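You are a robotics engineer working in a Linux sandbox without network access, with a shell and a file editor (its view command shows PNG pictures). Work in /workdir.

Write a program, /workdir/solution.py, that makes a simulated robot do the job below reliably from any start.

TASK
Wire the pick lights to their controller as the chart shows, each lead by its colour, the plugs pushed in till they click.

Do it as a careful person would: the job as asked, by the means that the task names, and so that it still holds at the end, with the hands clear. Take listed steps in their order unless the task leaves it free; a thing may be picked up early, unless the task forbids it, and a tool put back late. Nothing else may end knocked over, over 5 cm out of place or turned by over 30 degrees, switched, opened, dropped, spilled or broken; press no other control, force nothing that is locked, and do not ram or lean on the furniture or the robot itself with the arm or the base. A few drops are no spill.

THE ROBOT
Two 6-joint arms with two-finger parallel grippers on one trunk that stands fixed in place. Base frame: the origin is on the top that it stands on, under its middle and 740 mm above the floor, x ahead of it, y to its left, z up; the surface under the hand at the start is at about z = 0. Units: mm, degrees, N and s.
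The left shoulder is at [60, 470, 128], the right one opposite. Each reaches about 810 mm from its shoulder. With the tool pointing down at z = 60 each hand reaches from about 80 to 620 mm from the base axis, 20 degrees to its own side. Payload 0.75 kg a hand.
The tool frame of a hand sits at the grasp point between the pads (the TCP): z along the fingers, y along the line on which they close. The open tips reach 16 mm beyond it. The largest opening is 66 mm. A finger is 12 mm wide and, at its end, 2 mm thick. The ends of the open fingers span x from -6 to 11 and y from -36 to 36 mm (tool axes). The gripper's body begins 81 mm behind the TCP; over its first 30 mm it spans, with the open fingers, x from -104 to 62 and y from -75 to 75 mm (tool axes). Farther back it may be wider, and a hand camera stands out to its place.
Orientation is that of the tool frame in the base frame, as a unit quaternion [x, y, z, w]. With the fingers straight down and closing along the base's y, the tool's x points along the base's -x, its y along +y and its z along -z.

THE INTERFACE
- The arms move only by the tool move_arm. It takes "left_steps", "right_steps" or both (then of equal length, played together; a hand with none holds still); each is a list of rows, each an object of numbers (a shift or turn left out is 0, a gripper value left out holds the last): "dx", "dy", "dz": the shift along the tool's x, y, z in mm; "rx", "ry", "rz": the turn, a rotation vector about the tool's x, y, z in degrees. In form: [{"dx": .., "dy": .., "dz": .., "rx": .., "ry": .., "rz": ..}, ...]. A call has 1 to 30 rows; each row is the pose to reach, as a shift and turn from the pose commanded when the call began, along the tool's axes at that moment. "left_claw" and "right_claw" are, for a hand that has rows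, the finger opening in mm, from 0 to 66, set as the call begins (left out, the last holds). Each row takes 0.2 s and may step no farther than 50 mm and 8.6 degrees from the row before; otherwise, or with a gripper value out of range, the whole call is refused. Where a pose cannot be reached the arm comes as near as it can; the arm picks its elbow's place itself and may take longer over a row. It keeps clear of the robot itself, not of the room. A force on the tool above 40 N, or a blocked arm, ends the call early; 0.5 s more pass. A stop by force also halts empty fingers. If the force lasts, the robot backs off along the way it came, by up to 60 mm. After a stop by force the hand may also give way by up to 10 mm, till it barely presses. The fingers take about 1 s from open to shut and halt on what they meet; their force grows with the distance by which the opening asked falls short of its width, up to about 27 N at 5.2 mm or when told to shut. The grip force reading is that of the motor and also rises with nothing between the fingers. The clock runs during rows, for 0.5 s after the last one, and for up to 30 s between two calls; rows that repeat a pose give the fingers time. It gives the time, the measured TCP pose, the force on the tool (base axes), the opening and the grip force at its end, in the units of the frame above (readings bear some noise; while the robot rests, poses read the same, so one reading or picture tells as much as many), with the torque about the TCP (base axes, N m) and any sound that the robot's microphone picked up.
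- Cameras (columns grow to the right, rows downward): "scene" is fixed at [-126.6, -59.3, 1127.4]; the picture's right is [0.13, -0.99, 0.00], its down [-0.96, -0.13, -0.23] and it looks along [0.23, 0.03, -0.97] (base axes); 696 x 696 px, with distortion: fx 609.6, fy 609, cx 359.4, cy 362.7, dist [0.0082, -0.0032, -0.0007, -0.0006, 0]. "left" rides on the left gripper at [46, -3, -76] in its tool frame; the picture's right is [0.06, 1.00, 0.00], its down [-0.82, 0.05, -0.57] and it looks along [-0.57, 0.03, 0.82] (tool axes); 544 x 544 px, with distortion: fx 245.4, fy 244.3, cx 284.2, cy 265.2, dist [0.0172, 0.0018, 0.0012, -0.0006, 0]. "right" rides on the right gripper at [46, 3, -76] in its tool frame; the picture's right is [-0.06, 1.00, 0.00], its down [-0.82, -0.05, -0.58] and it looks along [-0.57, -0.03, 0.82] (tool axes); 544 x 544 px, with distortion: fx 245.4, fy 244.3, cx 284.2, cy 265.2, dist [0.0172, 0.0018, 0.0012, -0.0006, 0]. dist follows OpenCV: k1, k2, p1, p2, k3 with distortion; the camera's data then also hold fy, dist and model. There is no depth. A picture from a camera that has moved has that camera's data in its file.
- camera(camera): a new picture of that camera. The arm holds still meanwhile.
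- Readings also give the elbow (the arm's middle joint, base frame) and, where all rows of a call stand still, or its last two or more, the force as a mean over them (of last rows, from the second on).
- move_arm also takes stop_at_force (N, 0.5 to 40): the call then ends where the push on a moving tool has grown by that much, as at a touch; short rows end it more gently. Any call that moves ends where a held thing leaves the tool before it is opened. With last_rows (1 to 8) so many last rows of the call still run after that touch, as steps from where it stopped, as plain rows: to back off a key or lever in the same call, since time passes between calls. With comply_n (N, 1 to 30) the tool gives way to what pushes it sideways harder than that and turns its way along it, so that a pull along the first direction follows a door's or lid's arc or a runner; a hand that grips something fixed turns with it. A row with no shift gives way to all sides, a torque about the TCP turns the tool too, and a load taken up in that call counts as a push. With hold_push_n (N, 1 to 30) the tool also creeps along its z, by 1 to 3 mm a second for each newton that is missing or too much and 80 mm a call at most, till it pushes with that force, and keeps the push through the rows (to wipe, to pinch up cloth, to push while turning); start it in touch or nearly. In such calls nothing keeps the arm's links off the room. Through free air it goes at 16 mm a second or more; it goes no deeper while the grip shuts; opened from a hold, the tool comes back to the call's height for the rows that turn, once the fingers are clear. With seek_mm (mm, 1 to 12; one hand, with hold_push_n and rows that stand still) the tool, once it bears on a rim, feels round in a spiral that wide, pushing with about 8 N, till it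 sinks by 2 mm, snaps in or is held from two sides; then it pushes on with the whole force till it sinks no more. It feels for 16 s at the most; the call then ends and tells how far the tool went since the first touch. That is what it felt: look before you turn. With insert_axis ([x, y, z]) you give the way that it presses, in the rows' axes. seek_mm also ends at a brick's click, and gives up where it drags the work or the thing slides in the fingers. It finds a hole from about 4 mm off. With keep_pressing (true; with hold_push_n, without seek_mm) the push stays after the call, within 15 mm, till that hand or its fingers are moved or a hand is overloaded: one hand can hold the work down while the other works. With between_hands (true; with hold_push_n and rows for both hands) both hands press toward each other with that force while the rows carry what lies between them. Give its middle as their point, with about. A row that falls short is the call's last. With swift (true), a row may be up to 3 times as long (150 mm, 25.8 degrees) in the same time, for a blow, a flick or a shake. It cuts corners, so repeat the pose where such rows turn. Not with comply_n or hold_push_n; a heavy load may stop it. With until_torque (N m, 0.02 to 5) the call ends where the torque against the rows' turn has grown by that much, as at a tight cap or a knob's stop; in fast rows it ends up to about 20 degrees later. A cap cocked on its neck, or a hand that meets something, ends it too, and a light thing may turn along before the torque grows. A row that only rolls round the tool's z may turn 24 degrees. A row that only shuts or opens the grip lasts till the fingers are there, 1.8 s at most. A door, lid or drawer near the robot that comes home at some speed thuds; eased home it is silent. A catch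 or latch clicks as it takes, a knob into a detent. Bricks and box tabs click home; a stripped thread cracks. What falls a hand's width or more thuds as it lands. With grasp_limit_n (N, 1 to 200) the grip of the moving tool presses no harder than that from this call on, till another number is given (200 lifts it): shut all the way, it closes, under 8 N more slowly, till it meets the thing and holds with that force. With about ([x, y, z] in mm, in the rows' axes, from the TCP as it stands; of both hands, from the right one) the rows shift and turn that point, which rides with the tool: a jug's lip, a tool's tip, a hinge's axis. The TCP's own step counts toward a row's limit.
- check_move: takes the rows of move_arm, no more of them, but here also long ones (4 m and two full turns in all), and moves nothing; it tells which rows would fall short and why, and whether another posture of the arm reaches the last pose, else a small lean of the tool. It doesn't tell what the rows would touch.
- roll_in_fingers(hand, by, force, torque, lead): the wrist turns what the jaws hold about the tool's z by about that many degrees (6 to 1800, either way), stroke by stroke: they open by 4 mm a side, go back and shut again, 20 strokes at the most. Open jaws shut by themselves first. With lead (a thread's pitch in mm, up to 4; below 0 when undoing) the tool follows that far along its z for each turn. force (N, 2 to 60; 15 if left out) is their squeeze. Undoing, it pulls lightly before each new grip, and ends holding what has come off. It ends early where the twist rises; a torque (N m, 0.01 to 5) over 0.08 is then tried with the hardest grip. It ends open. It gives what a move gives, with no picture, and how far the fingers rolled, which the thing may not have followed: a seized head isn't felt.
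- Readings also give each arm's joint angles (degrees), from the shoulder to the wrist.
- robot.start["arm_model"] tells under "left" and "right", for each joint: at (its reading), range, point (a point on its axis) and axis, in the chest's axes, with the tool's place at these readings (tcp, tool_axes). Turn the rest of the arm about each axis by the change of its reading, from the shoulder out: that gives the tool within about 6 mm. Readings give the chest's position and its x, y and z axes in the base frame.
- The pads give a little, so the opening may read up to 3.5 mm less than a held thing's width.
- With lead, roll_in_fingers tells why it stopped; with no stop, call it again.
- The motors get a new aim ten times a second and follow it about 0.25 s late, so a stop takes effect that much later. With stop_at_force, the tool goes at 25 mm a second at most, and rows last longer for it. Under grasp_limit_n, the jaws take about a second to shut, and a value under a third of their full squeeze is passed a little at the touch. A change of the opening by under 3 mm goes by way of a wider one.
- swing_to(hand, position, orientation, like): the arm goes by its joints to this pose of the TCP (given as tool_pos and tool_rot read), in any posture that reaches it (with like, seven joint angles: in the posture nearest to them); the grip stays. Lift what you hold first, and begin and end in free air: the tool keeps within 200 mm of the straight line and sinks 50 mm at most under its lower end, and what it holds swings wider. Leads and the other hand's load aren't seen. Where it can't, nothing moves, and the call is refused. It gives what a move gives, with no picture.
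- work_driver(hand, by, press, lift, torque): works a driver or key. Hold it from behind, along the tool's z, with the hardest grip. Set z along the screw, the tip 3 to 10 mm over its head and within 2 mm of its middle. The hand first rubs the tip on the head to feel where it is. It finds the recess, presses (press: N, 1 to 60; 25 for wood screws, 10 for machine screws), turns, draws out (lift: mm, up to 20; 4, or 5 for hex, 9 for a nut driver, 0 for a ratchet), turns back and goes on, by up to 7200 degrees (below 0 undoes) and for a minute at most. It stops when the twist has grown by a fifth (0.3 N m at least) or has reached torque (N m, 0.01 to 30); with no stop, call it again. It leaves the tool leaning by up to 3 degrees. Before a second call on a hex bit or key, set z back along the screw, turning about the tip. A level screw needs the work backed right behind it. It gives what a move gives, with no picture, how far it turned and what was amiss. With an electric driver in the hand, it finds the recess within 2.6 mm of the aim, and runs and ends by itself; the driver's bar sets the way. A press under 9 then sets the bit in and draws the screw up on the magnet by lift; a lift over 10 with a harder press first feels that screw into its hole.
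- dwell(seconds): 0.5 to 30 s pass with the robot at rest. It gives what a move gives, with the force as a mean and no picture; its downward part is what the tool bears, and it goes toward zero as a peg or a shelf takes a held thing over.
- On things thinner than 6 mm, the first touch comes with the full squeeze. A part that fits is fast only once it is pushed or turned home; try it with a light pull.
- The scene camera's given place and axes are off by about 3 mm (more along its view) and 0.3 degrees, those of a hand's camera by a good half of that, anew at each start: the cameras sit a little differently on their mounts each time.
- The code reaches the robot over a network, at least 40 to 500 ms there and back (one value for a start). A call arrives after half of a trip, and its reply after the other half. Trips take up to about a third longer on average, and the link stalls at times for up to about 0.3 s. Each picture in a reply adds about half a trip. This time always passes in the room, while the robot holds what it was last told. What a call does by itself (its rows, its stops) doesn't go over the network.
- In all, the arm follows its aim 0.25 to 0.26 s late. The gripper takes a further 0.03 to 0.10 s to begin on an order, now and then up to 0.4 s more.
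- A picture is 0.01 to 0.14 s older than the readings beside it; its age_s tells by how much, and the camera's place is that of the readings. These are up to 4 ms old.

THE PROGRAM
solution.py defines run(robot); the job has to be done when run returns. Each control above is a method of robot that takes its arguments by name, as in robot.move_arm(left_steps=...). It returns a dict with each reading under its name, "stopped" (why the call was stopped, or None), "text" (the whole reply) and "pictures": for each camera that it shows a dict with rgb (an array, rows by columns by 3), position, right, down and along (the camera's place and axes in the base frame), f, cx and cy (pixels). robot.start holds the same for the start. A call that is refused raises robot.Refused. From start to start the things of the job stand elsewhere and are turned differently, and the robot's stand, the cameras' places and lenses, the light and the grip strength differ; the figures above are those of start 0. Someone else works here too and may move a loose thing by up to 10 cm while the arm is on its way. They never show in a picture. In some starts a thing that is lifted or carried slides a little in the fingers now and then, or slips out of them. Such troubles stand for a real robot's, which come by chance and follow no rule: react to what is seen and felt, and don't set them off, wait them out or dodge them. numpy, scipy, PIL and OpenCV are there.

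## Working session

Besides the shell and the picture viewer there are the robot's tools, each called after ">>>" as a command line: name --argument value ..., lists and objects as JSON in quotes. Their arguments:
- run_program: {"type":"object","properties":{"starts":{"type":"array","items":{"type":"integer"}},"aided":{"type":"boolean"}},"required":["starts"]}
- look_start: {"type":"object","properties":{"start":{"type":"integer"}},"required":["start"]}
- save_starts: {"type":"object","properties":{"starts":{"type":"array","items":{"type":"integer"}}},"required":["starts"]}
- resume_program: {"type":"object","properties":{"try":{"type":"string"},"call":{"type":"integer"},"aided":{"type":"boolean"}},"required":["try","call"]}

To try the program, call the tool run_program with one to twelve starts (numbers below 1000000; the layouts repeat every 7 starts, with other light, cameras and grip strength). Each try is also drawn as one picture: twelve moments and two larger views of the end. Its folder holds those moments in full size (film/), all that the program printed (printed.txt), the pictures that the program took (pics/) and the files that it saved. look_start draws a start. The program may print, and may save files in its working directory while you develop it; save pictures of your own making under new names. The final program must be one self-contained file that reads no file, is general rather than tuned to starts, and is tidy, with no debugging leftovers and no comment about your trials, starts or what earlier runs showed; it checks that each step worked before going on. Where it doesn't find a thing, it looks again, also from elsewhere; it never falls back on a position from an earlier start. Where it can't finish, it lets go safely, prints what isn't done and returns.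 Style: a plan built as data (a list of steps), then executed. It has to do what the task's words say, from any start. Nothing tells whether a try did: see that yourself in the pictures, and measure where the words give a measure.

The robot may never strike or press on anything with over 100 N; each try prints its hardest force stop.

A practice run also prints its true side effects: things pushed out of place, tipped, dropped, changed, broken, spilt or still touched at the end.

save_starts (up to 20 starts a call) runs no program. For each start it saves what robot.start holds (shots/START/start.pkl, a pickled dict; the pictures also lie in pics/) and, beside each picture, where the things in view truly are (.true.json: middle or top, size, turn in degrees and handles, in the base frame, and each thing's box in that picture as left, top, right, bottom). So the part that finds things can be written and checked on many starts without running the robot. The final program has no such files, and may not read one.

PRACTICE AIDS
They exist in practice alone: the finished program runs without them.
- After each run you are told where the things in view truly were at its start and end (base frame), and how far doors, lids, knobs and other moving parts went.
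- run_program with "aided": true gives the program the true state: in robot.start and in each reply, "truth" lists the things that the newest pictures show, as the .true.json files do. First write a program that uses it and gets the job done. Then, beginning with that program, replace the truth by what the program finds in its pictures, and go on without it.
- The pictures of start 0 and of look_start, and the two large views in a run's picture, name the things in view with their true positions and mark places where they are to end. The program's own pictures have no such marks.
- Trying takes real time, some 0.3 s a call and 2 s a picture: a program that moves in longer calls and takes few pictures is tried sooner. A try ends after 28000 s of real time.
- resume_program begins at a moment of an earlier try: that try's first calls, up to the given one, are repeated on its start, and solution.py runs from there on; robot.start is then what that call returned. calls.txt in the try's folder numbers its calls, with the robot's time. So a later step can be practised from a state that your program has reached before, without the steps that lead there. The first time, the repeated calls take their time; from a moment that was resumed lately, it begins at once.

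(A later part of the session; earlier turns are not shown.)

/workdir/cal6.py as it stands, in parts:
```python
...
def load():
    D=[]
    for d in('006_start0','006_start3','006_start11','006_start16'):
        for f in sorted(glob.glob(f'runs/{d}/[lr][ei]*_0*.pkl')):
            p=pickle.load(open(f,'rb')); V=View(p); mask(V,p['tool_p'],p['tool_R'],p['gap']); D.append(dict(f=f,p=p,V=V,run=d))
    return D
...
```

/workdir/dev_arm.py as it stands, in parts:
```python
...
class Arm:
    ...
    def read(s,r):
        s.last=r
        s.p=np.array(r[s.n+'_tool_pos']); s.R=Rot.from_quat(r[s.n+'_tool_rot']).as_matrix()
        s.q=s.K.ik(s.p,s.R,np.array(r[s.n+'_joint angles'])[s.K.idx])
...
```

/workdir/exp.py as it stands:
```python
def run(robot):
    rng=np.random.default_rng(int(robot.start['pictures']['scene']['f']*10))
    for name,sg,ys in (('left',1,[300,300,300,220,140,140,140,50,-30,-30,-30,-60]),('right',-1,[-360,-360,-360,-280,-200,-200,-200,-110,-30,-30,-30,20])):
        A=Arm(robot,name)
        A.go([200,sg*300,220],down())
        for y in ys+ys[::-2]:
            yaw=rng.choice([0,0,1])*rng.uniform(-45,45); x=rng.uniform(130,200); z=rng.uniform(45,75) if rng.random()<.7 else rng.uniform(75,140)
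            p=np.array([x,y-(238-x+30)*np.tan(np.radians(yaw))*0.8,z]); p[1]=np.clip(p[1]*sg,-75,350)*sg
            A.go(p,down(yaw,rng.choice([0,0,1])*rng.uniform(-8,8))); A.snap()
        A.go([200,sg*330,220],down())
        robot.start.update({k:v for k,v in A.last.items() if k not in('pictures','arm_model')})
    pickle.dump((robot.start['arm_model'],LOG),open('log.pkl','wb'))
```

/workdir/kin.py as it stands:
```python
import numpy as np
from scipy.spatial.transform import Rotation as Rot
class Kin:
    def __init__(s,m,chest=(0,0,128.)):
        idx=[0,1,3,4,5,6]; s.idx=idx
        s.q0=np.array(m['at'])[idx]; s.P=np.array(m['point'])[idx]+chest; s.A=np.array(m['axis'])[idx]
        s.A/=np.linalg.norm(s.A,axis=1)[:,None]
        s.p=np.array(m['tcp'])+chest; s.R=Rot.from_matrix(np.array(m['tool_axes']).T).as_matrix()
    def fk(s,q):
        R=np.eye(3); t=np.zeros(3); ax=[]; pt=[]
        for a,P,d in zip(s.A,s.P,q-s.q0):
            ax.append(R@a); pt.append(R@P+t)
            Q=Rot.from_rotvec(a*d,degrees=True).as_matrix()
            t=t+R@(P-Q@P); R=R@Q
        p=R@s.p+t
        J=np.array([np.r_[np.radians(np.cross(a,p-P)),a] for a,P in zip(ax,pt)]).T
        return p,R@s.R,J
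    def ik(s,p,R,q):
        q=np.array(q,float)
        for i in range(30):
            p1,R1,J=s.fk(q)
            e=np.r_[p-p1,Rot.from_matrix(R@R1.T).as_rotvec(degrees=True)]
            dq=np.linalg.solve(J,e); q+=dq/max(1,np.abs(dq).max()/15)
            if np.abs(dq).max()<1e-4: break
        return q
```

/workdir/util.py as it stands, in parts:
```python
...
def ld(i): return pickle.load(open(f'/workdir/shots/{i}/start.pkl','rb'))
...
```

View /workdir/v/s.png

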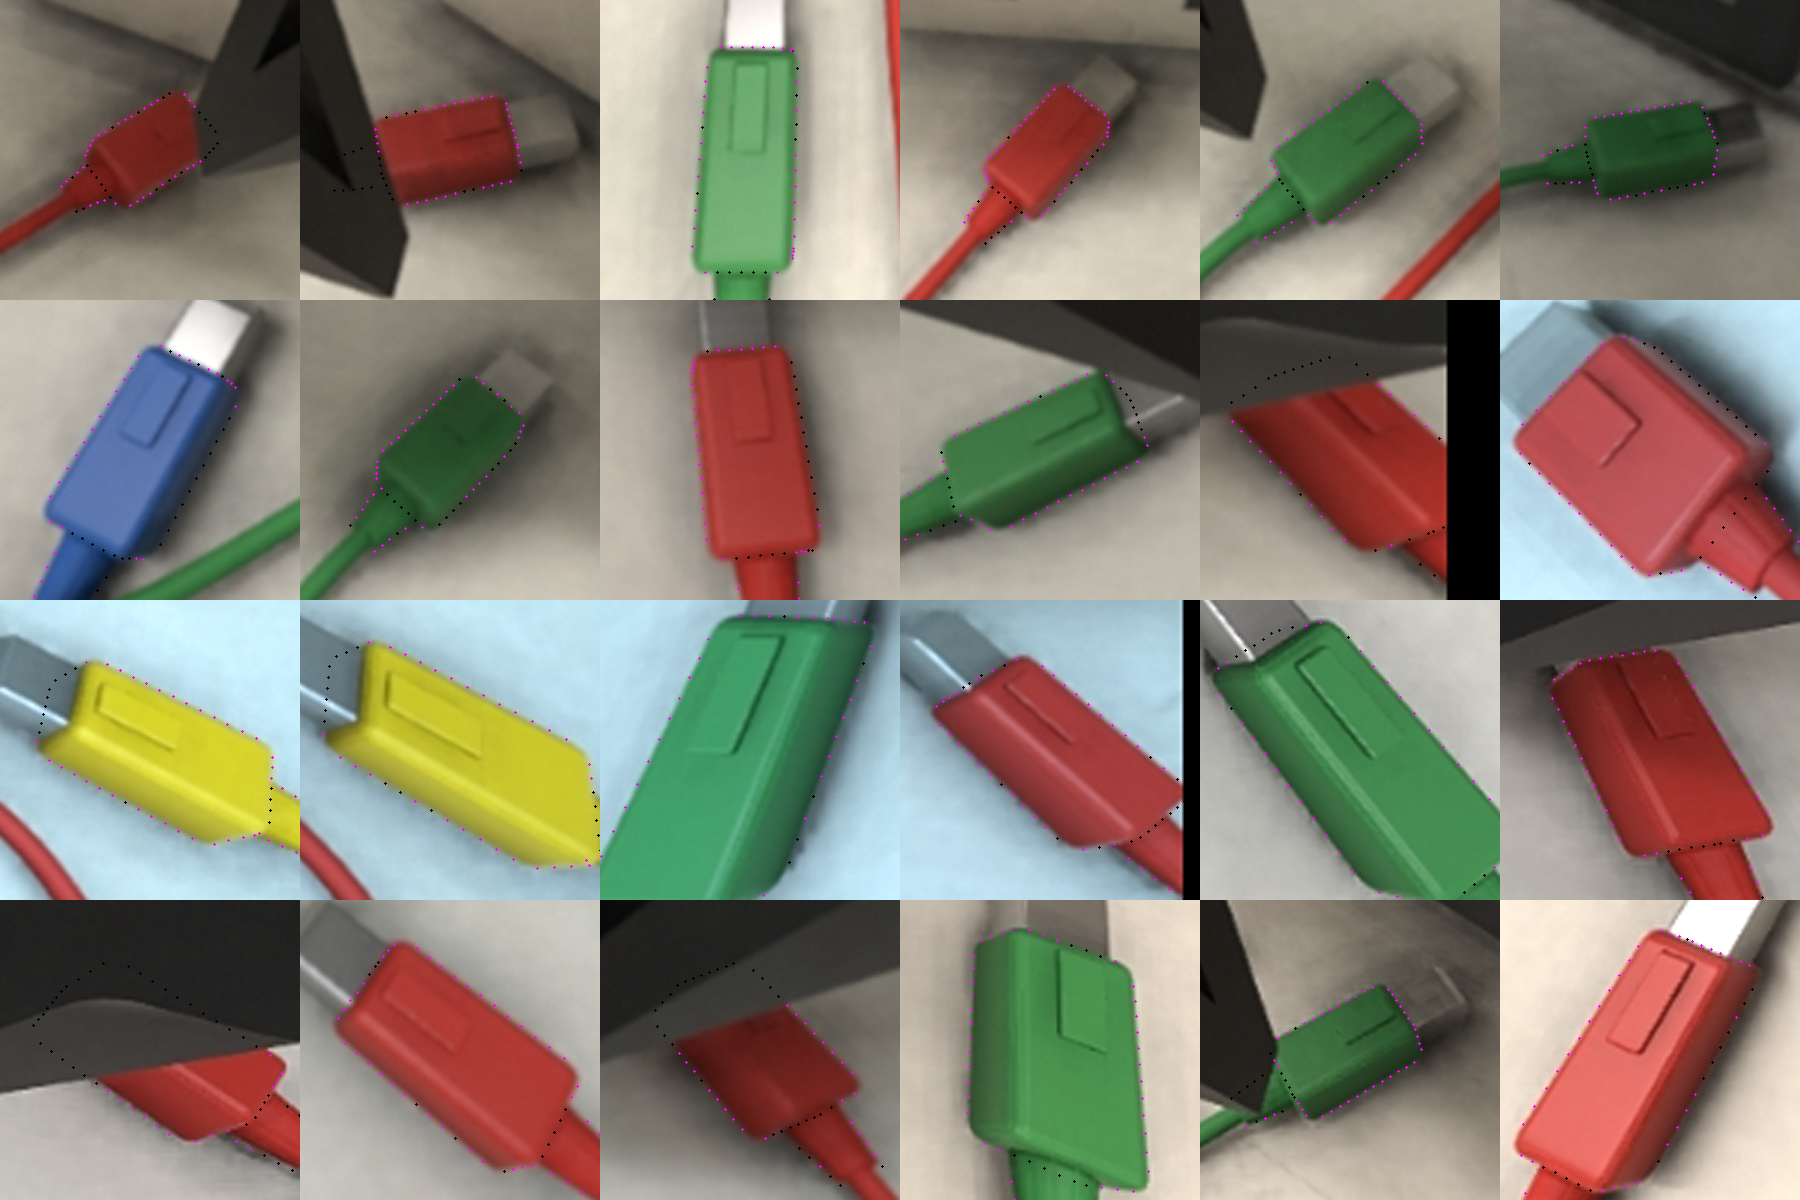

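```bash
cd /workdir && head -c 1500 runs/006_start0/calls.txt; echo; cat an2.py; head -30 runs/006_start0/log.txt | grep -v snap | cut -c1-200; python3 -c "
import pickle
m,L=pickle.load(open('runs/006_start0/log.pkl','rb'));print(m['left']);print(L[0][4]['text'])"
```

```text
1 2.5 s move_arm
2 4.6 s move_arm
3 4.9 s camera
4 7.1 s move_arm
5 7.4 s camera
6 9.2 s move_arm
7 9.6 s camera
8 11.4 s move_arm
9 11.7 s camera
10 13.5 s move_arm
11 13.9 s camera
12 15.3 s move_arm
13 15.7 s camera
14 17.3 s move_arm
15 17.6 s camera
16 19.6 s move_arm
17 19.9 s camera
18 21.7 s move_arm
19 22.0 s camera
20 24.2 s move_arm
21 24.6 s camera
22 26.8 s move_arm
23 27.1 s camera
24 28.7 s move_arm
25 29.0 s camera
26 32.0 s move_arm
27 32.3 s camera
28 34.3 s move_arm
29 34.7 s camera
30 36.3 s move_arm
31 36.6 s camera
32 38.4 s move_arm
33 38.7 s camera
34 40.3 s move_arm
35 40.7 s camera
36 42.3 s move_arm
37 42.7 s camera
38 44.9 s move_arm
39 46.7 s move_arm
40 48.8 s move_arm
41 49.1 s camera
42 51.1 s move_arm
43 51.5 s camera
44 53.1 s move_arm
45 53.4 s camera
46 55.0 s move_arm
47 55.4 s camera
48 57.1 s move_arm
49 57.5 s camera
50 59.7 s move_arm
51 60.0 s camera
52 62.3 s move_arm
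53 62.6 s camera
54 64.7 s move_arm
55 65.0 s camera
56 66.8 s move_arm
57 67.2 s camera
58 68.7 s move_arm
59 69.0 s camera
60 70.4 s move_arm
61 70.7 s camera
62 72.1 s move_arm
63 72.4 s camera
64 73.6 s move_arm
65 74.0 s camera
66 75.5 s move_arm
67 75.8 s camera
68 77.7 s move_arm
69 78.0 s camera
70 79.8 s move_arm
71 80.1 s camera
72 81.9 s move_arm
73 82.2 s camera
74 84.0 s move_arm
75 84.3 s camera
76 86.2 s move_arm

from kin import *
import pickle
np.set_printoptions(precision=3,suppress=True,linewidth=150)
for s in range(3):
    m,LOG=pickle.load(open(f'runs/004_start{s}/log.pkl','rb'))
    K=Kin(m['left']); E=[];T=[];Q=[]
    for n,cp,cR,r in LOG[2:]:
        qm=np.array(r['left_joint angles'])[K.idx]
        p=np.array(r['left_tool_pos']); R=Rot.from_quat(r['left_tool_rot']).as_matrix()
        q=K.ik(p,R,qm); qc=K.ik(cp,cR,qm); J=K.fk(q)[2]
        tau=np.degrees(J[:3]).T@np.array(r['left_wrist_force'])/1000+J[3:].T@np.array(r['left_moment'])
        E.append(qc-q);T.append(tau);Q.append(q)
    E=np.array(E);T=np.array(T);Q=np.array(Q)
    dq=np.diff(Q,axis=0)
    for j in range(6):
        a,b=np.polyfit(E[:,j],T[:,j],1); res=T[:,j]-a*E[:,j]-b
        up=dq[:,j]>0.2; dn=dq[:,j]<-0.2
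        print(s,j,'Nm/deg %.2f  e0 %.2f res %.3f Nm = %.2f deg | band %.2f sd %.2f | tau up %.2f dn %.2f'%(a,-b/a,res.std(),res.std()/abs(a),(E[1:][up,j].mean()-E[1:][dn,j].mean())/2,(E[1:][up,j].std()+E[1:][dn,j].std())/2,T[1:][up,j].mean(),T[1:][dn,j].mean()))
left  to [200. 300. 220.] err [-0.5  0.3 -0.7] [ 0.2 -0.2  0. ] F [1.4, -2.3, 2.7] gap 65.9 0.0 None []
left  to [158.1 300.   70.2] err [ 1.4  2.  -0.4] [ 0.5 -0.3  0.5] F [0.1, 0.1, 2.8] gap 65.9 0.0 None []
left  to [168.5 350.   55.3] err [1.9 0.3 1.1] [-0.1 -0.6 -0.5] F [1.9, -4.3, -0.9] gap 65.9 0.0 None []
left  to [169.3 318.9 101.9] err [ 2.1 -0.9 -0.3] [-0.1 -0.6 -0.1] F [0.7, -0.2, -2.3] gap 65.9 0.1 None []
left  to [189.7 220.   46.1] err [ 0.4  2.1 -2.2] [0.7 0.5 0.1] F [-1.7, 2.1, 0.8] gap 65.9 0.0 None []
left  to [145.2 140.   58.1] err [-0.5  1.  -0.9] [ 0.2 -0.3 -0.3] F [-1.1, 4.0, -1.2] gap 65.9 0.0 None []
left  to [197.3 140.   64.8] err [ 1.2 -0.8 -1. ] [ 0.1 -0.2  0.1] F [-1.5, 4.2, -0.5] gap 65.9 0.0 None []
left  to [137. 140. 125.] err [-0.1 -0.8  0.5] [ 0.1 -0.  -0.5] F [-0.1, -0.9, -3.4] gap 65.9 0.0 None []
left  to [169.7  21.5  92. ] err [ 0.6  0.4 -0.4] [-0.1  0.1  0.2] F [-0.9, 5.5, -1.4] gap 65.9 0.1 None []
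left  to [199.7 -68.4  54.9] err [ 2.3 -0.   1. ] [ 0.2 -0.2  0.1] F [-2.7, 8.9, -0.8] gap 65.9 0.0 None []
left  to [185.9 -30.  124. ] err [-0.6  0.1 -6.8] [0.6 0.3 0.3] F [3.1, -10.8, -0.5] gap 65.9 0.0 None []
left  to [191.6  16.9  96.6] err [0.4 0.8 1.9] [-0.4 -0.2 -0.3] F [1.8, -7.6, -0.5] gap 65.9 0.0 None []
left  to [135.4  15.3 135. ] err [-1.2  0.4  0.1] [ 0.1 -0.1  0.1] F [1.0, -8.2, -0.6] gap 65.9 0.0 None []
left  to [136.6 -75.   65.7] err [ 2.5 -1.6  4. ] [-0.3 -0.2 -0.1] F [-2.0, 9.5, -0.3] gap 65.9 0.1 None []
left  to [194.5 -30.   99.3] err [ 2.3  0.7 -5.5] [0.3 0.5 0.6] F [3.0, -9.0, 0.2] gap 65.9 0.0 None []
left  to [142.2  34.   68.7] err [-3.5  0.4  3.7] [-0.2 -0.1 -0.3] F [1.3, -6.9, -1.2] gap 65.9 0.1 None []
{'at': [0.17, -3.8, 0.0, 90.75, -0.19, 93.82, -0.24], 'range': [[-175.0, 175.0], [-104.0, 70.0], [0.0, 0.0], [2.0, 178.0], [-175.0, 175.0], [-105.0, 126.0], [-175.0, 175.0]], 'point': [[60.0, 470.0, -48.0], [60.0, 470.0, 0.0], [60.0, 470.0, 0.0], [99.6, 469.9, 303.3], [299.3, 469.3, 314.0], [399.1, 469.0, 319.3], [397.7, 469.3, 214.5]], 'axis': [[0.0, 0.0, -1.0], [0.003, 1.0, 0.0], [0.0, 0.0, 0.0], [0.003, 1.0, 0.0], [-0.9986, 0.003, -0.0532], [0.0029, 1.0, 0.0033], [0.0134, -0.0033, 0.9999]], 'slides': [False, False, False, False, False, False, False], 'tcp': [396.5, 469.6, 119.5], 'tool_axes': [[-0.9999, 0.0062, 0.0127], [0.0062, 1.0, 0.0032], [-0.0126, 0.0033, -0.9999]]}
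time_s: 2.5
left_tool_pos: [199.5, 300.3, 219.3]
left_tool_rot: [0.0, 1.0, 0.002, 0.002]
left_wrist_force: [1.4, -2.3, 2.7]
left_moment: [0.09, 0.15, -0.05]
left_finger_gap: 65.9
left_gripper_force: 0.0
left_joint angles: [50.8, -26.4, 0.0, 117.2, -0.2, 89.3, 50.8]
left_elbow: [10.7, 531.4, 426.1]
right_tool_pos: [331.0, -341.7, 253.9]
right_tool_rot: [-0.002, 1.0, -0.003, -0.005]
right_wrist_force: [0.8, 0.6, 0.6]
right_moment: [-0.06, 0.17, 0.0]
right_finger_gap: 66.0
right_gripper_force: 0.1
right_joint angles: [25.3, -10.7, 0.0, 96.9, 0.0, 94.5, 25.1]
right_elbow: [62.4, -469.3, 433.2]
left joints allow a turn about the tool's z of: [220.0, -120.0]
chest position: [-0.1, -0.0, 127.9]
chest axes: [[1.0, 0.0, 0.0], [0.0, 1.0, 0.0], [0.0, 0.0, 1.0]]
```

```bash
mkdir -p /workdir/src && cd /workdir && python3 -c "
from util import *
s=ld(0); p=s['pictures']['left']; print({k:v for k,v in p.items() if k!='rgb'}); print(s['text'])
import numpy as np
for i in range(20):
    s=ld(i); print(i,s['chest position'],s['chest axes'],s['left_tool_pos'],s['right_tool_pos'],s['arm_model']['left']['point'][0])
" | cut -c1-420
cat > src/a_geo.py <<'E'
"""Wires the pick lights to their controller as the chart shows. Units: mm, degrees, N."""
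import itertools
from collections import namedtuple

import cv2
import numpy as np
from scipy.spatial.transform import Rotation

# ---------------------------------------------------------------- poses (4 x 4 matrices)


def pose(place=(0, 0, 0), turn=(0, 0, 0)):
    matrix = np.eye(4)
    matrix[:3, :3] = cv2.Rodrigues(np.radians(np.array(turn, float)))[0]
    matrix[:3, 3] = place
    return matrix


def frame(place, rotation):
    matrix = pose(place)
    matrix[:3, :3] = rotation.as_matrix()
    return matrix


def inv(matrix):
    return np.linalg.inv(matrix)


def apply(matrix, points):
    return np.asarray(points, float) @ matrix[:3, :3].T + matrix[:3, 3]


def turn_of(matrix):
    return Rotation.from_matrix(matrix[:3, :3]).as_rotvec(degrees=True)


def difference(to, start):
    """Shift and turn, along the base axes, that lead from one pose to another."""
    return np.r_[to[:3, 3] - start[:3, 3], turn_of(to @ inv(start))]


def moved(matrix, change):
    """The pose shifted and turned about its own origin, along the base axes."""
    result = pose(turn=change[3:]) @ matrix
    result[:3, 3] = matrix[:3, 3] + change[:3]
    return result


def flat(x, y, z, heading=0.0):
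    return pose((x, y, z), (0, 0, heading))


def heading_of(matrix):
    return np.degrees(np.arctan2(matrix[1, 0], matrix[0, 0]))


def screws(axes, points):
    """Twists, as columns, of one degree about each axis through its point."""
    axes = np.radians(axes)
    return np.c_[np.cross(points, axes), axes].T


def own_twists(matrix):
    """Twists of a shift along and a turn about each of a frame's own axes."""
    axes = matrix[:3, :3].T
    return np.c_[np.r_[axes.T, np.zeros((3, 3))], screws(axes, matrix[:3, 3])]


def unit(vectors):
    return vectors / (np.linalg.norm(vectors, axis=-1, keepdims=True) + 1e-9)


# ---------------------------------------------------------------- pictures

GAMMA = 2.2
# Hue, its tolerance and the least saturation of each colour.
COLOURS = {"green": (134, 28, 0.32), "red": (2, 16, 0.42), "blue": (220, 20, 0.42),
           "yellow": (47, 10, 0.5), "orange": (32, 8, 0.55)}


def sample(image, pixels, mode=cv2.INTER_CUBIC):
    pixels = pixels.astype(np.float32)
    return cv2.remap(image, pixels[..., 0], pixels[..., 1], mode, borderMode=cv2.BORDER_CONSTANT)


class View:
    """A picture with its lens and the pose of its camera."""

    def __init__(self, picture):
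        self.rgb = picture["rgb"]
        axes = np.array([picture["right"], picture["down"], picture["along"]]).T
        self.pose = self.read_pose = frame(picture["position"], Rotation.from_matrix(axes))
        self.focal = np.array([picture["f"], picture.get("fy", picture["f"])])
        self.centre = np.array([picture["cx"], picture["cy"]])
        self.dist = np.array(picture.get("dist", np.zeros(5)), float)
        self.light = cv2.GaussianBlur((self.rgb.astype(np.float32) / 255) ** GAMMA, (0, 0), 0.6)
        self.gray = self.light.mean(2)
        self.free = np.ones(self.gray.shape, np.uint8)
        self.hsv = cv2.cvtColor(cv2.GaussianBlur(self.balanced(), (0, 0), 0.7), cv2.COLOR_RGB2HSV)
        self.masks = {}

    def balanced(self):
        values = self.rgb[::3, ::3].reshape(-1, 3).astype(np.float32) + 1
        values = values[values.max(1) < 254]
        values = values[values.max(1) >= np.percentile(values.max(1), 70)]
        white = np.median(values / values.mean(1, keepdims=True), 0)
        return self.rgb.astype(np.float32) / 255 / white

    def mask(self, colour):
        if colour not in self.masks:
            hue, tolerance, least = COLOURS[colour]
            h, s, v = np.moveaxis(self.hsv, -1, 0)
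            near = np.abs((h - hue + 180) % 360 - 180) < tolerance
            self.masks[colour] = (near & (s > least) & (s * v > 0.06)).astype(np.float32)
        return self.masks[colour]

    def local(self, points):
        return (points - self.pose[:3, 3]) @ self.pose[:3, :3]

    def project(self, points):
        local = self.local(points)
        x, y = (local[..., i] / np.maximum(local[..., 2], 1) for i in (0, 1))
        k1, k2, p1, p2, k3 = self.dist
        r2 = np.minimum(x * x + y * y, 4)
        k = 1 + r2 * (k1 + r2 * (k2 + r2 * k3))
        bent = [x * k + 2 * p1 * x * y + p2 * (r2 + 2 * x * x), y * k + p1 * (r2 + 2 * y * y) + 2 * p2 * x * y]
        return np.stack(bent, -1) * self.focal + self.centre

    def rays(self, pixels):
        lens = np.array([[self.focal[0], 0, self.centre[0]], [0, self.focal[1], self.centre[1]], [0, 0, 1]])
        plain = cv2.undistortPoints(np.array(pixels, float).reshape(-1, 1, 2), lens, self.dist).reshape(-1, 2)
        return unit(np.c_[plain, np.ones(len(plain))]) @ self.pose[:3, :3].T

    def at_height(self, pixels, z):
        rays, eye = self.rays(pixels), self.pose[:3, 3]
        return eye + rays * ((z - eye[2]) / np.minimum(rays[:, 2:], -1e-3))

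    def shows(self, points):
        """Which of the points lie in the picture and are not behind the fingers."""
        pixels = self.project(points).reshape(1, -1, 2).clip(-9, 9999)
        free = np.concatenate([sample(self.free, part, cv2.INTER_NEAREST)[0]
                               for part in np.array_split(pixels, pixels.shape[1] // 30000 + 1, 1)])
        return (free.reshape(points.shape[:-1]) > 0) & (self.local(points)[..., 2] > 20)

    def normals(self, edges):
        """Pixels of edge points, and the picture's direction across each edge."""
        pixels = self.project(edges[:, :3])
        along = self.project(edges[:, :3] + 0.3 * edges[:, 6:9]) - pixels
        side = self.project(edges[:, :3] + 0.3 * edges[:, 3:6]) - pixels
        normals = unit(along[:, ::-1] * [1, -1])
        return pixels, normals * np.sign((normals * side).sum(1, keepdims=True))

    def misfit(self, points, pixels, normals):
        """How far points lie from their edges in the picture, and how a twist of them changes that."""
        across = lambda shift: ((self.project(points + shift) - pixels) * normals).sum(1)
        error = across(0)
        slope = np.stack([(across(0.01 * axis) - error) / 0.01 for axis in np.eye(3)], 1)
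        return error, np.c_[slope, np.cross(points, slope)]


def placed(matrix, edges):
    """Edge rows (point, side, tangent, flag) carried into another frame."""
    turn = matrix[:3, :3].T
    return np.c_[apply(matrix, edges[:, :3]), edges[:, 3:6] @ turn, edges[:, 6:9] @ turn, edges[:, 9:]]


def peaks(strength, allowed, offsets):
    """For each profile: the offset of its best peak, the peak's height, and whether it is a true peak."""
    best = np.argmax(strength * allowed * (1 - 0.3 * (offsets / offsets[-1]) ** 2), 1)
    inner = best.clip(1, len(offsets) - 2)
    a, b, c = (strength[np.arange(len(best)), inner + i] for i in (-1, 0, 1))
    fine = np.clip(0.25 * (a - c) / np.minimum(a - 2 * b + c, -1e-9), -0.5, 0.5)
    return offsets[inner] + fine, b, (best == inner) & (b >= a) & (b >= c)


def blobs(mask, least=6):
    """Pixels of each connected patch of a mask."""
    count, labels, stats, _ = cv2.connectedComponentsWithStats(mask.astype(np.uint8))
    return [np.argwhere(labels == i)[:, ::-1].astype(float) for i in range(1, count) if stats[i, 4] >= least]


E
cat > src/b_cal.py <<'E'
# ---------------------------------------------------------------- the arms' geometry and the rail

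HANDS = ("left", "right")
JOINTS = [0, 1, 3, 4, 5, 6]
BOXES, CONTROLLER = 5, 2
# A box's frame lies on the table under the middle of its face; x points into the box.
PORT_SIDE, PORT_HEIGHT, PORT_SIZE = 26.0, 34.0, (6.82, 4.9)
BUTTON, BUTTON_HEIGHTS = np.array([42.0, -26.0]), (74.0, 85.0)
FINGER_OUTLINE = np.array([[5, 0, 17], [-6, 0, 17], [-32, 0, -47], [-33, 2, -62],
                           [-33, 80, -62], [18, 80, -31], [18, 18, -31]], float)


class Chain:
    """The kinematics of one arm."""

    def __init__(self, start, hand):
        model = start["arm_model"][hand]
        chest = np.array(start["chest position"])
        self.zero = np.array(model["at"])[JOINTS]
        self.points = np.array(model["point"])[JOINTS] + chest
        self.axes = unit(np.array(model["axis"])[JOINTS])
        self.limits = np.array(model["range"])[JOINTS]
        self.tool = frame(model["tcp"] + chest, Rotation.from_matrix(np.array(model["tool_axes"]).T))

    def forward(self, angles):
        """The tool's pose and the joints' twists."""
        link, axes, points = np.eye(4), [], []
        for axis, point, angle in zip(self.axes, self.points, angles - self.zero):
            axes.append(link[:3, :3] @ axis)
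            points.append(apply(link, point))
            step = pose(turn=axis * angle)
            step[:3, 3] = point - step[:3, :3] @ point
            link = link @ step
        return link @ self.tool, screws(np.array(axes), np.array(points))

    def solve(self, target, angles):
        """The joint angles next to the given ones that reach the target, or None."""
        for _ in range(30):
            tool, twists = self.forward(angles)
            slope = np.r_[twists[:3] + np.cross(twists[3:].T, tool[:3, 3]).T, np.degrees(twists[3:])]
            change = np.linalg.lstsq(slope, difference(target, tool), rcond=None)[0]
            angles = angles + change / max(1, np.abs(change).max() / 20)
            if np.abs(change).max() < 1e-3:
                return angles
        return None


def rectangle(middle, wide, high, kind, counts, trim):
    """Edge rows of a rectangle: bright inside (kind 1), dark inside (-1) or a thin bright line (0)."""
    middle, wide, high = (np.array(v, float) for v in (middle, wide, high))
    return np.array([np.r_[middle + sign * out + t * along, -sign * (kind or 1) * unit(out), unit(along), kind == 0]
                     for along, out, count in ((wide, high, counts[0]), (high, wide, counts[1]))
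                     for sign in (-1, 1) for t in np.linspace(-trim, trim, count)])


def box_edges(box):
    """The ports and the name plate of a pick light, or the ports and the display of the controller."""
    if box == CONTROLLER:
        top = rectangle((41.12, 23.1, 83), (0, 23.3, 0), (12.08, 0, 0), -1, (14, 8), 0.7)
    else:
        top = rectangle((13.63, 0, 70), (0, 45, 0), (9.75, 0, 0), 1, (20, 8), 0.85)
    ports = [rectangle((0, side, PORT_HEIGHT), (0, PORT_SIZE[0], 0), (0, 0, PORT_SIZE[1]),
                       -(box == CONTROLLER), (6, 4), 0.7) for side in (PORT_SIDE, -PORT_SIDE)]
    rows = np.vstack([top] + ports)
    return np.c_[rows, np.full(len(rows), box)]


RAIL_EDGES = np.vstack([box_edges(box) for box in range(BOXES)])


def hide_fingers(view, tool, gap):
    hidden = np.ones(view.gray.shape, np.uint8)
    hidden[2:-40, 2:-2] = 0
    for side in (-1, 1):
        outline = apply(tool, (FINGER_OUTLINE + [0, gap / 2, 0]) * [1, side, 1])
        cv2.fillPoly(hidden, [view.project(outline).round().astype(np.int32)], 1)
    view.free = 1 - cv2.dilate(hidden, np.ones((9, 9), np.uint8))


def find_buttons(view):
    """The places of the five buttons from left to right: two orange ones on each side of the green one."""
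    def spots(colour, z):
        found = []
        for pixels in blobs(view.mask(colour)):
            points = view.at_height(pixels, z)[:, :2]
            if 2.2 < np.sqrt(np.linalg.eigvalsh(np.cov(points.T)).clip(0)).mean() < 9:
                found.append(points.mean(0))
        return found

    best, least = None, 10.0
    orange = [p for p in spots("orange", BUTTON_HEIGHTS[0]) if np.linalg.norm(p) < 800]
    for green in spots("green", BUTTON_HEIGHTS[1]):
        for four in itertools.combinations(orange[:16], 4):
            row = np.array(sorted(list(four) + [green], key=lambda p: -p[1]))
            gaps = np.linalg.norm(np.diff(row, axis=0), axis=1)
            crooked = np.linalg.svd(row - row.mean(0))[1][1]
            if (row[CONTROLLER] == green).all() and 100 < gaps.min() and gaps.max() < 260 and crooked < least:
                best, least = row, crooked
    return best


Sighting = namedtuple("Sighting", "view rows pixels normals")


class Calibration:
    """Joint offsets and camera mount of each arm and the places of the boxes, fitted to the boxes' edges."""
    ARM = {"left": slice(0, 12), "right": slice(12, 24)}
    RAIL, SPACING = slice(24, 28), slice(28, 33)
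    SPREAD = np.r_[2 * [1, 1, 1, 3, 3, 3, 1.7, 1.7, 1.7, 0.3, 0.3, 0.3], 8, 8, 1.5, 1, 4, 4, 0.01, 4, 4]
    JITTER = np.array([0.15, 0.15, 0.15, 0.08, 0.08, 0.08, 0.1])

    def __init__(self, chains, buttons):
        self.chains = chains
        left = unit(buttons[0] - buttons[-1])
        ahead = np.array([left[1], -left[0]])
        middle = buttons[CONTROLLER] + ahead * ((buttons - buttons[CONTROLLER]) @ ahead).mean()
        origin = middle - BUTTON[0] * ahead - BUTTON[1] * left
        self.guess = np.r_[np.zeros(24), origin, 0, np.degrees(np.arctan2(ahead[1], ahead[0])),
                           (buttons - buttons[CONTROLLER]) @ left]
        self.values = self.guess.copy()
        self.sightings = []
        self.information = np.diag(self.SPREAD ** -2.0)

    def offsets(self, hand):
        return self.values[self.ARM[hand]][:6]

    def rail(self):
        return flat(*self.values[self.RAIL])

    def box(self, box):
        return self.rail() @ pose((0, self.values[self.SPACING][box], 0))

    def port(self, port):
        """The frame of a port's mouth; the ports count from the left, two to a box."""
        return self.box(port // 2) @ pose((0, -PORT_SIDE if port % 2 else PORT_SIDE, PORT_HEIGHT))

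    def edges(self):
        edges = RAIL_EDGES.copy()
        edges[:, 1] += self.values[self.SPACING][edges[:, 10].astype(int)]
        return placed(self.rail(), edges)

    def place(self, view):
        """Gives a hand camera's view its true pose; returns that pose's twists for the arm's values."""
        values, chain = self.values[self.ARM[view.hand]], self.chains[view.hand]
        view.tool, twists = chain.forward(view.angles + values[:6])
        view.pose = view.tool @ view.mount @ pose(values[6:9], values[9:])
        return np.c_[twists, own_twists(view.pose)]

    def equations(self, sighting, tolerance):
        """The normal equations of one picture, with that picture's own small errors taken out."""
        view, count = sighting.view, len(self.values)
        arm, edges = self.place(view), self.edges()[sighting.rows]
        error, wrench = view.misfit(edges[:, :3], sighting.pixels, sighting.normals)
        rail = wrench @ own_twists(self.rail())
        slope = np.zeros((len(error), count + 7))
        slope[:, self.ARM[view.hand]] = -wrench @ arm
        slope[:, self.RAIL] = np.c_[wrench[:, :3], rail[:, 5]]
        slope[np.arange(len(error)), self.SPACING.start + edges[:, 10].astype(int)] = rail[:, 1]
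        slope[:, count:] = own = np.c_[wrench @ own_twists(view.pose), 1 - edges[:, 9]]
        rest = error
        for _ in range(3):
            weights = 1 / (1 + (rest / tolerance) ** 2) / 0.4 ** 2
            absorb = np.linalg.solve(own.T * weights @ own + np.diag(self.JITTER ** -2), own.T * weights)
            rest = error - own @ absorb @ error
        shared = slope[:, :count]
        reduced = (shared - own @ absorb @ shared).T * weights
        return reduced @ shared, reduced @ error, rest

    def refit(self):
        for _ in range(2):
            self.information = np.diag(self.SPREAD ** -2.0)
            pull = self.information @ (self.values - self.guess)
            for sighting in self.sightings:
                matrix, vector, _ = self.equations(sighting, 0.5)
                self.information, pull = self.information + matrix, pull + vector
            self.values = self.values - np.linalg.solve(self.information, pull)

    def measure(self, view, reach):
        self.place(view)
        edges = self.edges()
        pixels, normals = view.normals(edges)
        offsets = np.arange(-reach - 1.5, reach + 1.6, 0.5)
        profile = sample(view.gray, (pixels[:, None] + normals[:, None] * offsets[:, None]).clip(-9, 9999))
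        step = profile[:, 4:-2] - profile[:, 2:-4]
        line = 0.8 * (2 * profile[:, 3:-3] - profile[:, :-6] - profile[:, 6:])
        strength = np.where(edges[:, 9:10] > 0, line, step) / (profile.mean(1, keepdims=True).clip(0) + 0.0014)
        offset, height, good = peaks(strength, 1, offsets[3:-3])
        visible = view.shows(edges[:, :3]) & (np.linalg.norm(view.local(edges[:, :3]), axis=1) < 330)
        rows = np.flatnonzero(visible & good & (height > 0.11))
        return Sighting(view, rows, (pixels + normals * offset[:, None])[rows], normals[rows]), visible.sum()

    def search(self, view):
        """Finds the boxes in a picture whose pose is still some degrees off."""
        self.place(view)
        edges = self.edges()
        rows = np.flatnonzero((np.linalg.norm(view.project(edges[:, :3]) - view.centre, axis=1) < 190)
                              & (view.local(edges[:, :3])[:, 2] > 30) & (edges[:, 9] == 0))
        if len(rows) < 30:
            return None
        image = cv2.GaussianBlur(16 * np.sqrt(view.gray ** (1 / GAMMA) + 0.016), (0, 0), 1.5)
        slopes = cv2.merge([cv2.Sobel(image, -1, *order) / 8 * view.free for order in ((1, 0), (0, 1))])
        shifts = np.array(list(itertools.product(np.arange(-44, 45, 2.0), repeat=2)))
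        start, best, found = view.pose, -np.inf, None
        toward = edges[rows, :3].mean(0) - start[:3, 3]
        for roll, nearer in itertools.product((-6, -4, -2, 0, 2, 4, 6), (-0.08, -0.04, 0, 0.04, 0.08)):
            view.pose = moved(start, np.r_[nearer * toward, roll * unit(toward)])
            pixels, normals = view.normals(edges[rows])
            score = (sample(slopes, pixels + shifts[:, None], cv2.INTER_LINEAR) * normals).sum(2).clip(-0.3, 0.6).mean(1)
            if score.max() > best:
                best, found = score.max(), Sighting(view, rows, pixels + shifts[score.argmax()], normals)
        return found

    def add(self, view, search=False):
        """Takes a picture into the fit, if it shows the boxes well; tells whether it did."""
        before = self.values

        def settle(sighting, tolerance):
            for _ in range(3):
                matrix, vector, rest = self.equations(sighting, tolerance)
                pull = vector + self.information @ (self.values - before)
                self.values = self.values - np.linalg.solve(matrix + self.information, pull)
            return rest

        rough = self.search(view) if search else None
        if rough:
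            settle(rough, 50)
        good = False
        for reach in (7, 5, 3, 2, 2):
            sighting, visible = self.measure(view, reach)
            good = len(sighting.rows) >= 16
            if not good:
                break
            good = (np.abs(settle(sighting, 0.25 * reach)) < 0.7).sum() > max(15, 0.55 * visible)
        if good:
            self.sightings.append(sighting)
            self.refit()
        else:
            self.values = before
        self.place(view)
        return good


E
cat > t_cal.py <<'E'
import glob,pickle,time,sys
exec(open('src/a_geo.py').read()+open('src/b_cal.py').read())
from util import ld
np.set_printoptions(precision=2,suppress=True,linewidth=200)
for i in range(20):
    b=find_buttons(View(ld(i)['pictures']['scene']))
    print(i,None if b is None else Calibration(None,b).values[24:])
T=pickle.load(open('camoff.pkl','rb')); k=0
for i in (0,3,11,16):
    s=ld(i); ch={h:Chain(s,h) for h in HANDS}; C=Calibration(ch,find_buttons(View(s['pictures']['scene'])))
    for h in HANDS:
        o=[];t0=time.time()
        for f in sorted(glob.glob(f'runs/006_start{i}/{h}_*.pkl')):
            p=pickle.load(open(f,'rb')); v=View(p); v.hand=h; tool=frame(p['tool_p'],Rotation.from_matrix(p['tool_R'])); v.angles=ch[h].solve(tool,p['q']); v.mount=inv(tool)@v.read_pose
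            hide_fingers(v,tool,p['gap']); o.append(int(C.add(v,search=sum(o)<2)))
        x=C.values[C.ARM[h]]; sd=np.sqrt(np.diag(np.linalg.inv(C.information)))
        print(i,h,''.join(map(str,o)),x[:6],'cam',v.mount[:3,:3]@x[6:9],sd[C.ARM[h]][6:9],'fingers',T[k],'%.1fs'%(time.time()-t0)); k+=1
    print('   rail',C.values[24:],sd[24:28])
E
python3 t_cal.py
```

```text
{'position': array([351.8, 466.6, 323.5]), 'right': array([-0.0545,  0.9985,  0.0039]), 'down': array([0.8249, 0.0429, 0.5636]), 'along': array([ 0.5626,  0.0339, -0.826 ]), 'f': 245.4, 'cx': 284.2, 'cy': 265.2, 'fy': 244.3, 'dist': array([ 0.0172,  0.0018,  0.0012, -0.0006,  0.    ]), 'model': 'radial', 'age_s': 0.07}
time_s: 0.0
left_tool_pos: [396.8, 469.7, 247.4]
left_tool_rot: [0.004, 1.0, 0.002, -0.006]
left_wrist_force: [-0.3, 0.1, 0.8]
left_moment: [0.0, 0.01, 0.01]
left_finger_gap: 65.9
left_gripper_force: 0.1
left_joint angles: [0.2, -3.8, 0.0, 90.7, -0.2, 93.8, -0.2]
left_elbow: [101.5, 471.4, 432.6]
right_tool_pos: [330.7, -341.5, 254.0]
right_tool_rot: [-0.002, 1.0, -0.002, -0.006]
right_wrist_force: [0.1, -0.5, 0.0]
right_moment: [-0.03, 0.04, -0.01]
right_finger_gap: 66.0
right_gripper_force: 0.1
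right_joint angles: [25.3, -10.7, 0.0, 96.9, 0.2, 94.5, 25.1]
right_elbow: [62.4, -469.3, 433.2]
chest position: [-0.1, -0.0, 127.9]
chest axes: [[1.0, -0.0002, 0.0], [0.0002, 1.0, 0.0], [0.0, 0.0, 1.0]]
0 [-0.1, -0.0, 127.9] [[1.0, -0.0002, 0.0], [0.0002, 1.0, 0.0], [0.0, 0.0, 1.0]] [396.8, 469.7, 247.4] [330.7, -341.5, 254.0] [60.0, 470.0, -48.0]
1 [-0.2, -0.0, 127.9] [[1.0, -0.0002, 0.0], [0.0002, 1.0, 0.0], [0.0, 0.0, 1.0]] [396.8, 469.7, 304.8] [356.7, -372.9, 310.8] [60.0, 470.0, -48.0]
2 [-0.1, 0.0, 128.0] [[1.0, 0.0, 0.0], [0.0, 1.0, 0.0], [0.0, 0.0, 1.0]] [286.8, 31.3, 251.3] [365.4, -332.4, 253.7] [60.0, 470.0, -48.0]
3 [0.0, -0.1, 127.9] [[1.0, -0.0002, 0.0], [0.0002, 1.0, 0.0], [0.0, 0.0, 1.0]] [285.7, 41.1, 252.0] [388.4, -416.7, 253.7] [60.0, 470.0, -48.0]
4 [0.0, 0.1, 128.1] [[1.0, -0.0002, 0.0], [0.0002, 1.0, 0.0], [0.0, 0.0, 1.0]] [286.8, 27.9, 251.1] [306.2, -285.3, 319.3] [60.0, 470.0, -48.0]
5 [0.0, 0.1, 128.0] [[1.0, 0.0, 0.0], [0.0, 1.0, 0.0], [0.0, 0.0, 1.0]] [396.0, 470.5, 247.6] [320.8, -347.9, 253.8] [60.0, 470.0, -48.0]
6 [-0.0, 0.0, 127.8] [[1.0, -0.0002, 0.0], [0.0002, 1.0, 0.0], [0.0, 0.0, 1.0]] [349.0, 53.7, 249.8] [289.3, -302.1, 332.7] [60.0, 470.0, -48.0]
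7 [0.0, 0.2, 128.2] [[1.0, -0.0002, 0.0], [0.0002, 1.0, 0.0], [0.0, 0.0, 1.0]] [300.7, 469.8, 325.0] [280.1, -310.2, 343.2] [60.0, 470.0, -48.0]
8 [-0.0, -0.0, 128.0] [[1.0, -0.0002, 0.0], [0.0002, 1.0, 0.0], [0.0, 0.0, 1.0]] [396.2, 469.5, 248.2] [349.6, -293.1, 253.9] [60.0, 470.0, -48.0]
9 [0.0, 0.0, 128.0] [[1.0, -0.0002, 0.0], [0.0002, 1.0, 0.0], [0.0, 0.0, 1.0]] [397.2, 470.6, 294.9] [311.1, -279.9, 300.0] [60.0, 470.0, -48.0]
10 [0.1, 0.1, 128.0] [[1.0, -0.0002, 0.0], [0.0002, 1.0, 0.0], [0.0, 0.0, 1.0]] [396.5, 470.0, 248.5] [372.4, -284.9, 253.0] [60.0, 470.0, -48.0]
11 [-0.2, -0.0, 128.0] [[1.0, -0.0002, 0.0], [0.0002, 1.0, 0.0], [0.0, 0.0, 1.0]] [395.9, 471.3, 247.9] [385.7, -344.3, 253.8] [60.0, 470.0, -48.0]
12 [-0.0, -0.0, 127.9] [[1.0, -0.0002, 0.0], [0.0002, 1.0, 0.0], [0.0, 0.0, 1.0]] [396.0, 470.3, 247.2] [321.6, -266.1, 253.5] [60.0, 470.0, -48.0]
13 [-0.0, -0.0, 128.1] [[1.0, -0.0002, 0.0], [0.0002, 1.0, 0.0], [0.0, 0.0, 1.0]] [396.3, 470.8, 248.0] [334.5, -331.9, 253.8] [60.0, 470.0, -48.0]
14 [-0.0, -0.1, 127.9] [[1.0, -0.0002, 0.0], [0.0002, 1.0, 0.0], [0.0, 0.0, 1.0]] [287.8, 17.5, 251.4] [357.0, -305.5, 289.6] [60.0, 470.0, -48.0]
15 [-0.1, 0.0, 127.9] [[1.0, -0.0002, 0.0], [0.0002, 1.0, 0.0], [0.0, 0.0, 1.0]] [286.3, 33.9, 251.5] [421.9, -424.6, 253.5] [60.0, 470.0, -48.0]
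16 [-0.2, -0.1, 128.2] [[1.0, -0.0002, 0.0], [0.0002, 1.0, 0.0], [0.0, 0.0, 1.0]] [286.6, 33.0, 251.3] [398.2, -335.8, 253.5] [60.0, 470.0, -48.0]
17 [0.0, -0.0, 128.0] [[1.0, -0.0002, 0.0], [0.0002, 1.0, 0.0], [0.0, 0.0, 1.0]] [396.9, 470.1, 278.5] [319.0, -269.9, 283.3] [60.0, 470.0, -48.0]
18 [0.0, 0.1, 127.9] [[1.0, -0.0002, 0.0], [0.0002, 1.0, 0.0], [0.0, 0.0, 1.0]] [300.7, 470.6, 324.5] [299.3, -292.5, 332.1] [60.0, 470.0, -48.0]
19 [0.0, -0.0, 128.0] [[1.0, -0.0002, 0.0], [0.0002, 1.0, 0.0], [0.0, 0.0, 1.0]] [300.6, 470.1, 325.1] [298.5, -292.9, 332.5] [60.0, 470.0, -48.0]
0 [ 240.62  -33.54    0.     -0.07  329.86  170.26    0.   -170.05 -330.4 ]
1 [ 240.49  -33.86    0.     -0.11  330.92  170.69    0.   -170.63 -331.53]
2 [ 229.86  -28.41    0.      0.34  325.28  166.79    0.   -169.86 -321.51]
3 [ 229.59  -30.18    0.     -0.19  327.99  169.18    0.   -169.78 -328.8 ]
4 None
5 [ 227.19  -29.      0.      0.07  327.7   169.11    0.   -168.48 -327.56]
6 [ 241.28  -34.04    0.     -0.15  325.89  167.79    0.   -170.61 -330.26]
7 [ 244.61  -24.74    0.     -0.16  330.43  169.65    0.   -170.78 -330.23]
8 [ 233.78  -34.27    0.     -0.18  331.58  171.3     0.   -169.25 -329.58]
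9 [ 239.45  -28.36    0.      0.01  332.54  171.49    0.   -170.28 -330.81]
10 [ 236.87  -29.05    0.     -0.16  329.77  170.22    0.   -169.54 -329.07]
11 [ 238.38  -37.43    0.      0.14  331.73  171.06    0.   -169.5  -329.  ]
12 None
13 [ 230.16  -22.6     0.      0.15  327.28  167.57    0.   -170.25 -329.51]
14 None
15 [ 228.11  -26.53    0.     -0.19  326.5   168.49    0.   -167.84 -325.67]
16 None
17 [ 239.03  -33.49    0.     -0.15  330.95  170.53    0.   -169.79 -329.69]
18 [ 235.14  -29.58    0.      0.26  329.66  169.86    0.   -169.25 -328.87]
19 [ 211.15  -17.03    0.     -0.75  327.42  169.41    0.   -164.98 -325.13]
0 left 111111111111111111 [ 0.   -0.06  0.19  0.28 -2.02 -0.45] cam [ 1.67  2.03 -2.44] [0.33 0.59 0.81] fingers [ 2.15  2.33 -4.63] 1.4s
0 right 111111111111111111 [ 0.78  0.46  0.16 -4.12  0.3  -0.53] cam [ 0.79 -0.3   0.15] [0.32 0.47 0.6 ] fingers [ 1.61 -1.73 -2.12] 2.0s
   rail [ 236.75  -33.04   -1.45   -0.54  330.18  170.05    0.   -170.23 -330.43] [0.26 0.29 0.74 0.03]
3 left 111111111111111111 [ 0.43 -0.13 -0.06 -0.15 -0.6   1.28] cam [-0.35 -0.05  1.23] [0.51 0.63 0.86] fingers [-0.5  -0.45  0.96] 1.3s
3 right 111111111111111111 [-0.84 -0.19  0.01  1.57  1.27  1.35] cam [-0.91 -0.89  0.59] [0.36 0.51 0.69] fingers [-0.69 -0.42  1.62] 1.8s
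   rail [ 233.55  -30.83    1.15   -0.4   330.    169.96   -0.   -170.13 -330.19] [0.35 0.41 0.77 0.04]
11 left 111111111111111111 [-0.77  0.13  0.    2.02  1.45 -0.33] cam [-2.23  0.64 -1.25] [0.35 0.57 0.77] fingers [-1.86  0.41 -1.26] 1.3s
11 right 111111101111110111 [ 1.06  0.38 -0.09 -1.53 -1.   -0.95] cam [-0.22 -1.13  3.23] [0.38 0.59 0.71] fingers [ 0.1  -1.47  3.74] 1.6s
   rail [ 234.61  -29.31    0.55    0.52  330.11  170.05    0.   -169.92 -330.02] [0.32 0.35 0.83 0.04]Traceback (most recent call last):
  File "/workdir/t_cal.py", line 10, in <module>
    s=ld(i); ch={h:Chain(s,h) for h in HANDS}; C=Calibration(ch,find_buttons(View(s['pictures']['scene'])))
                                                 ~~~~~~~~~~~^^^^^^^^^^^^^^^^^^^^^^^^^^^^^^^^^^^^^^^^^^^^^^^
  File "<string>", line 295, in __init__
TypeError: 'NoneType' object is not subscriptable
```

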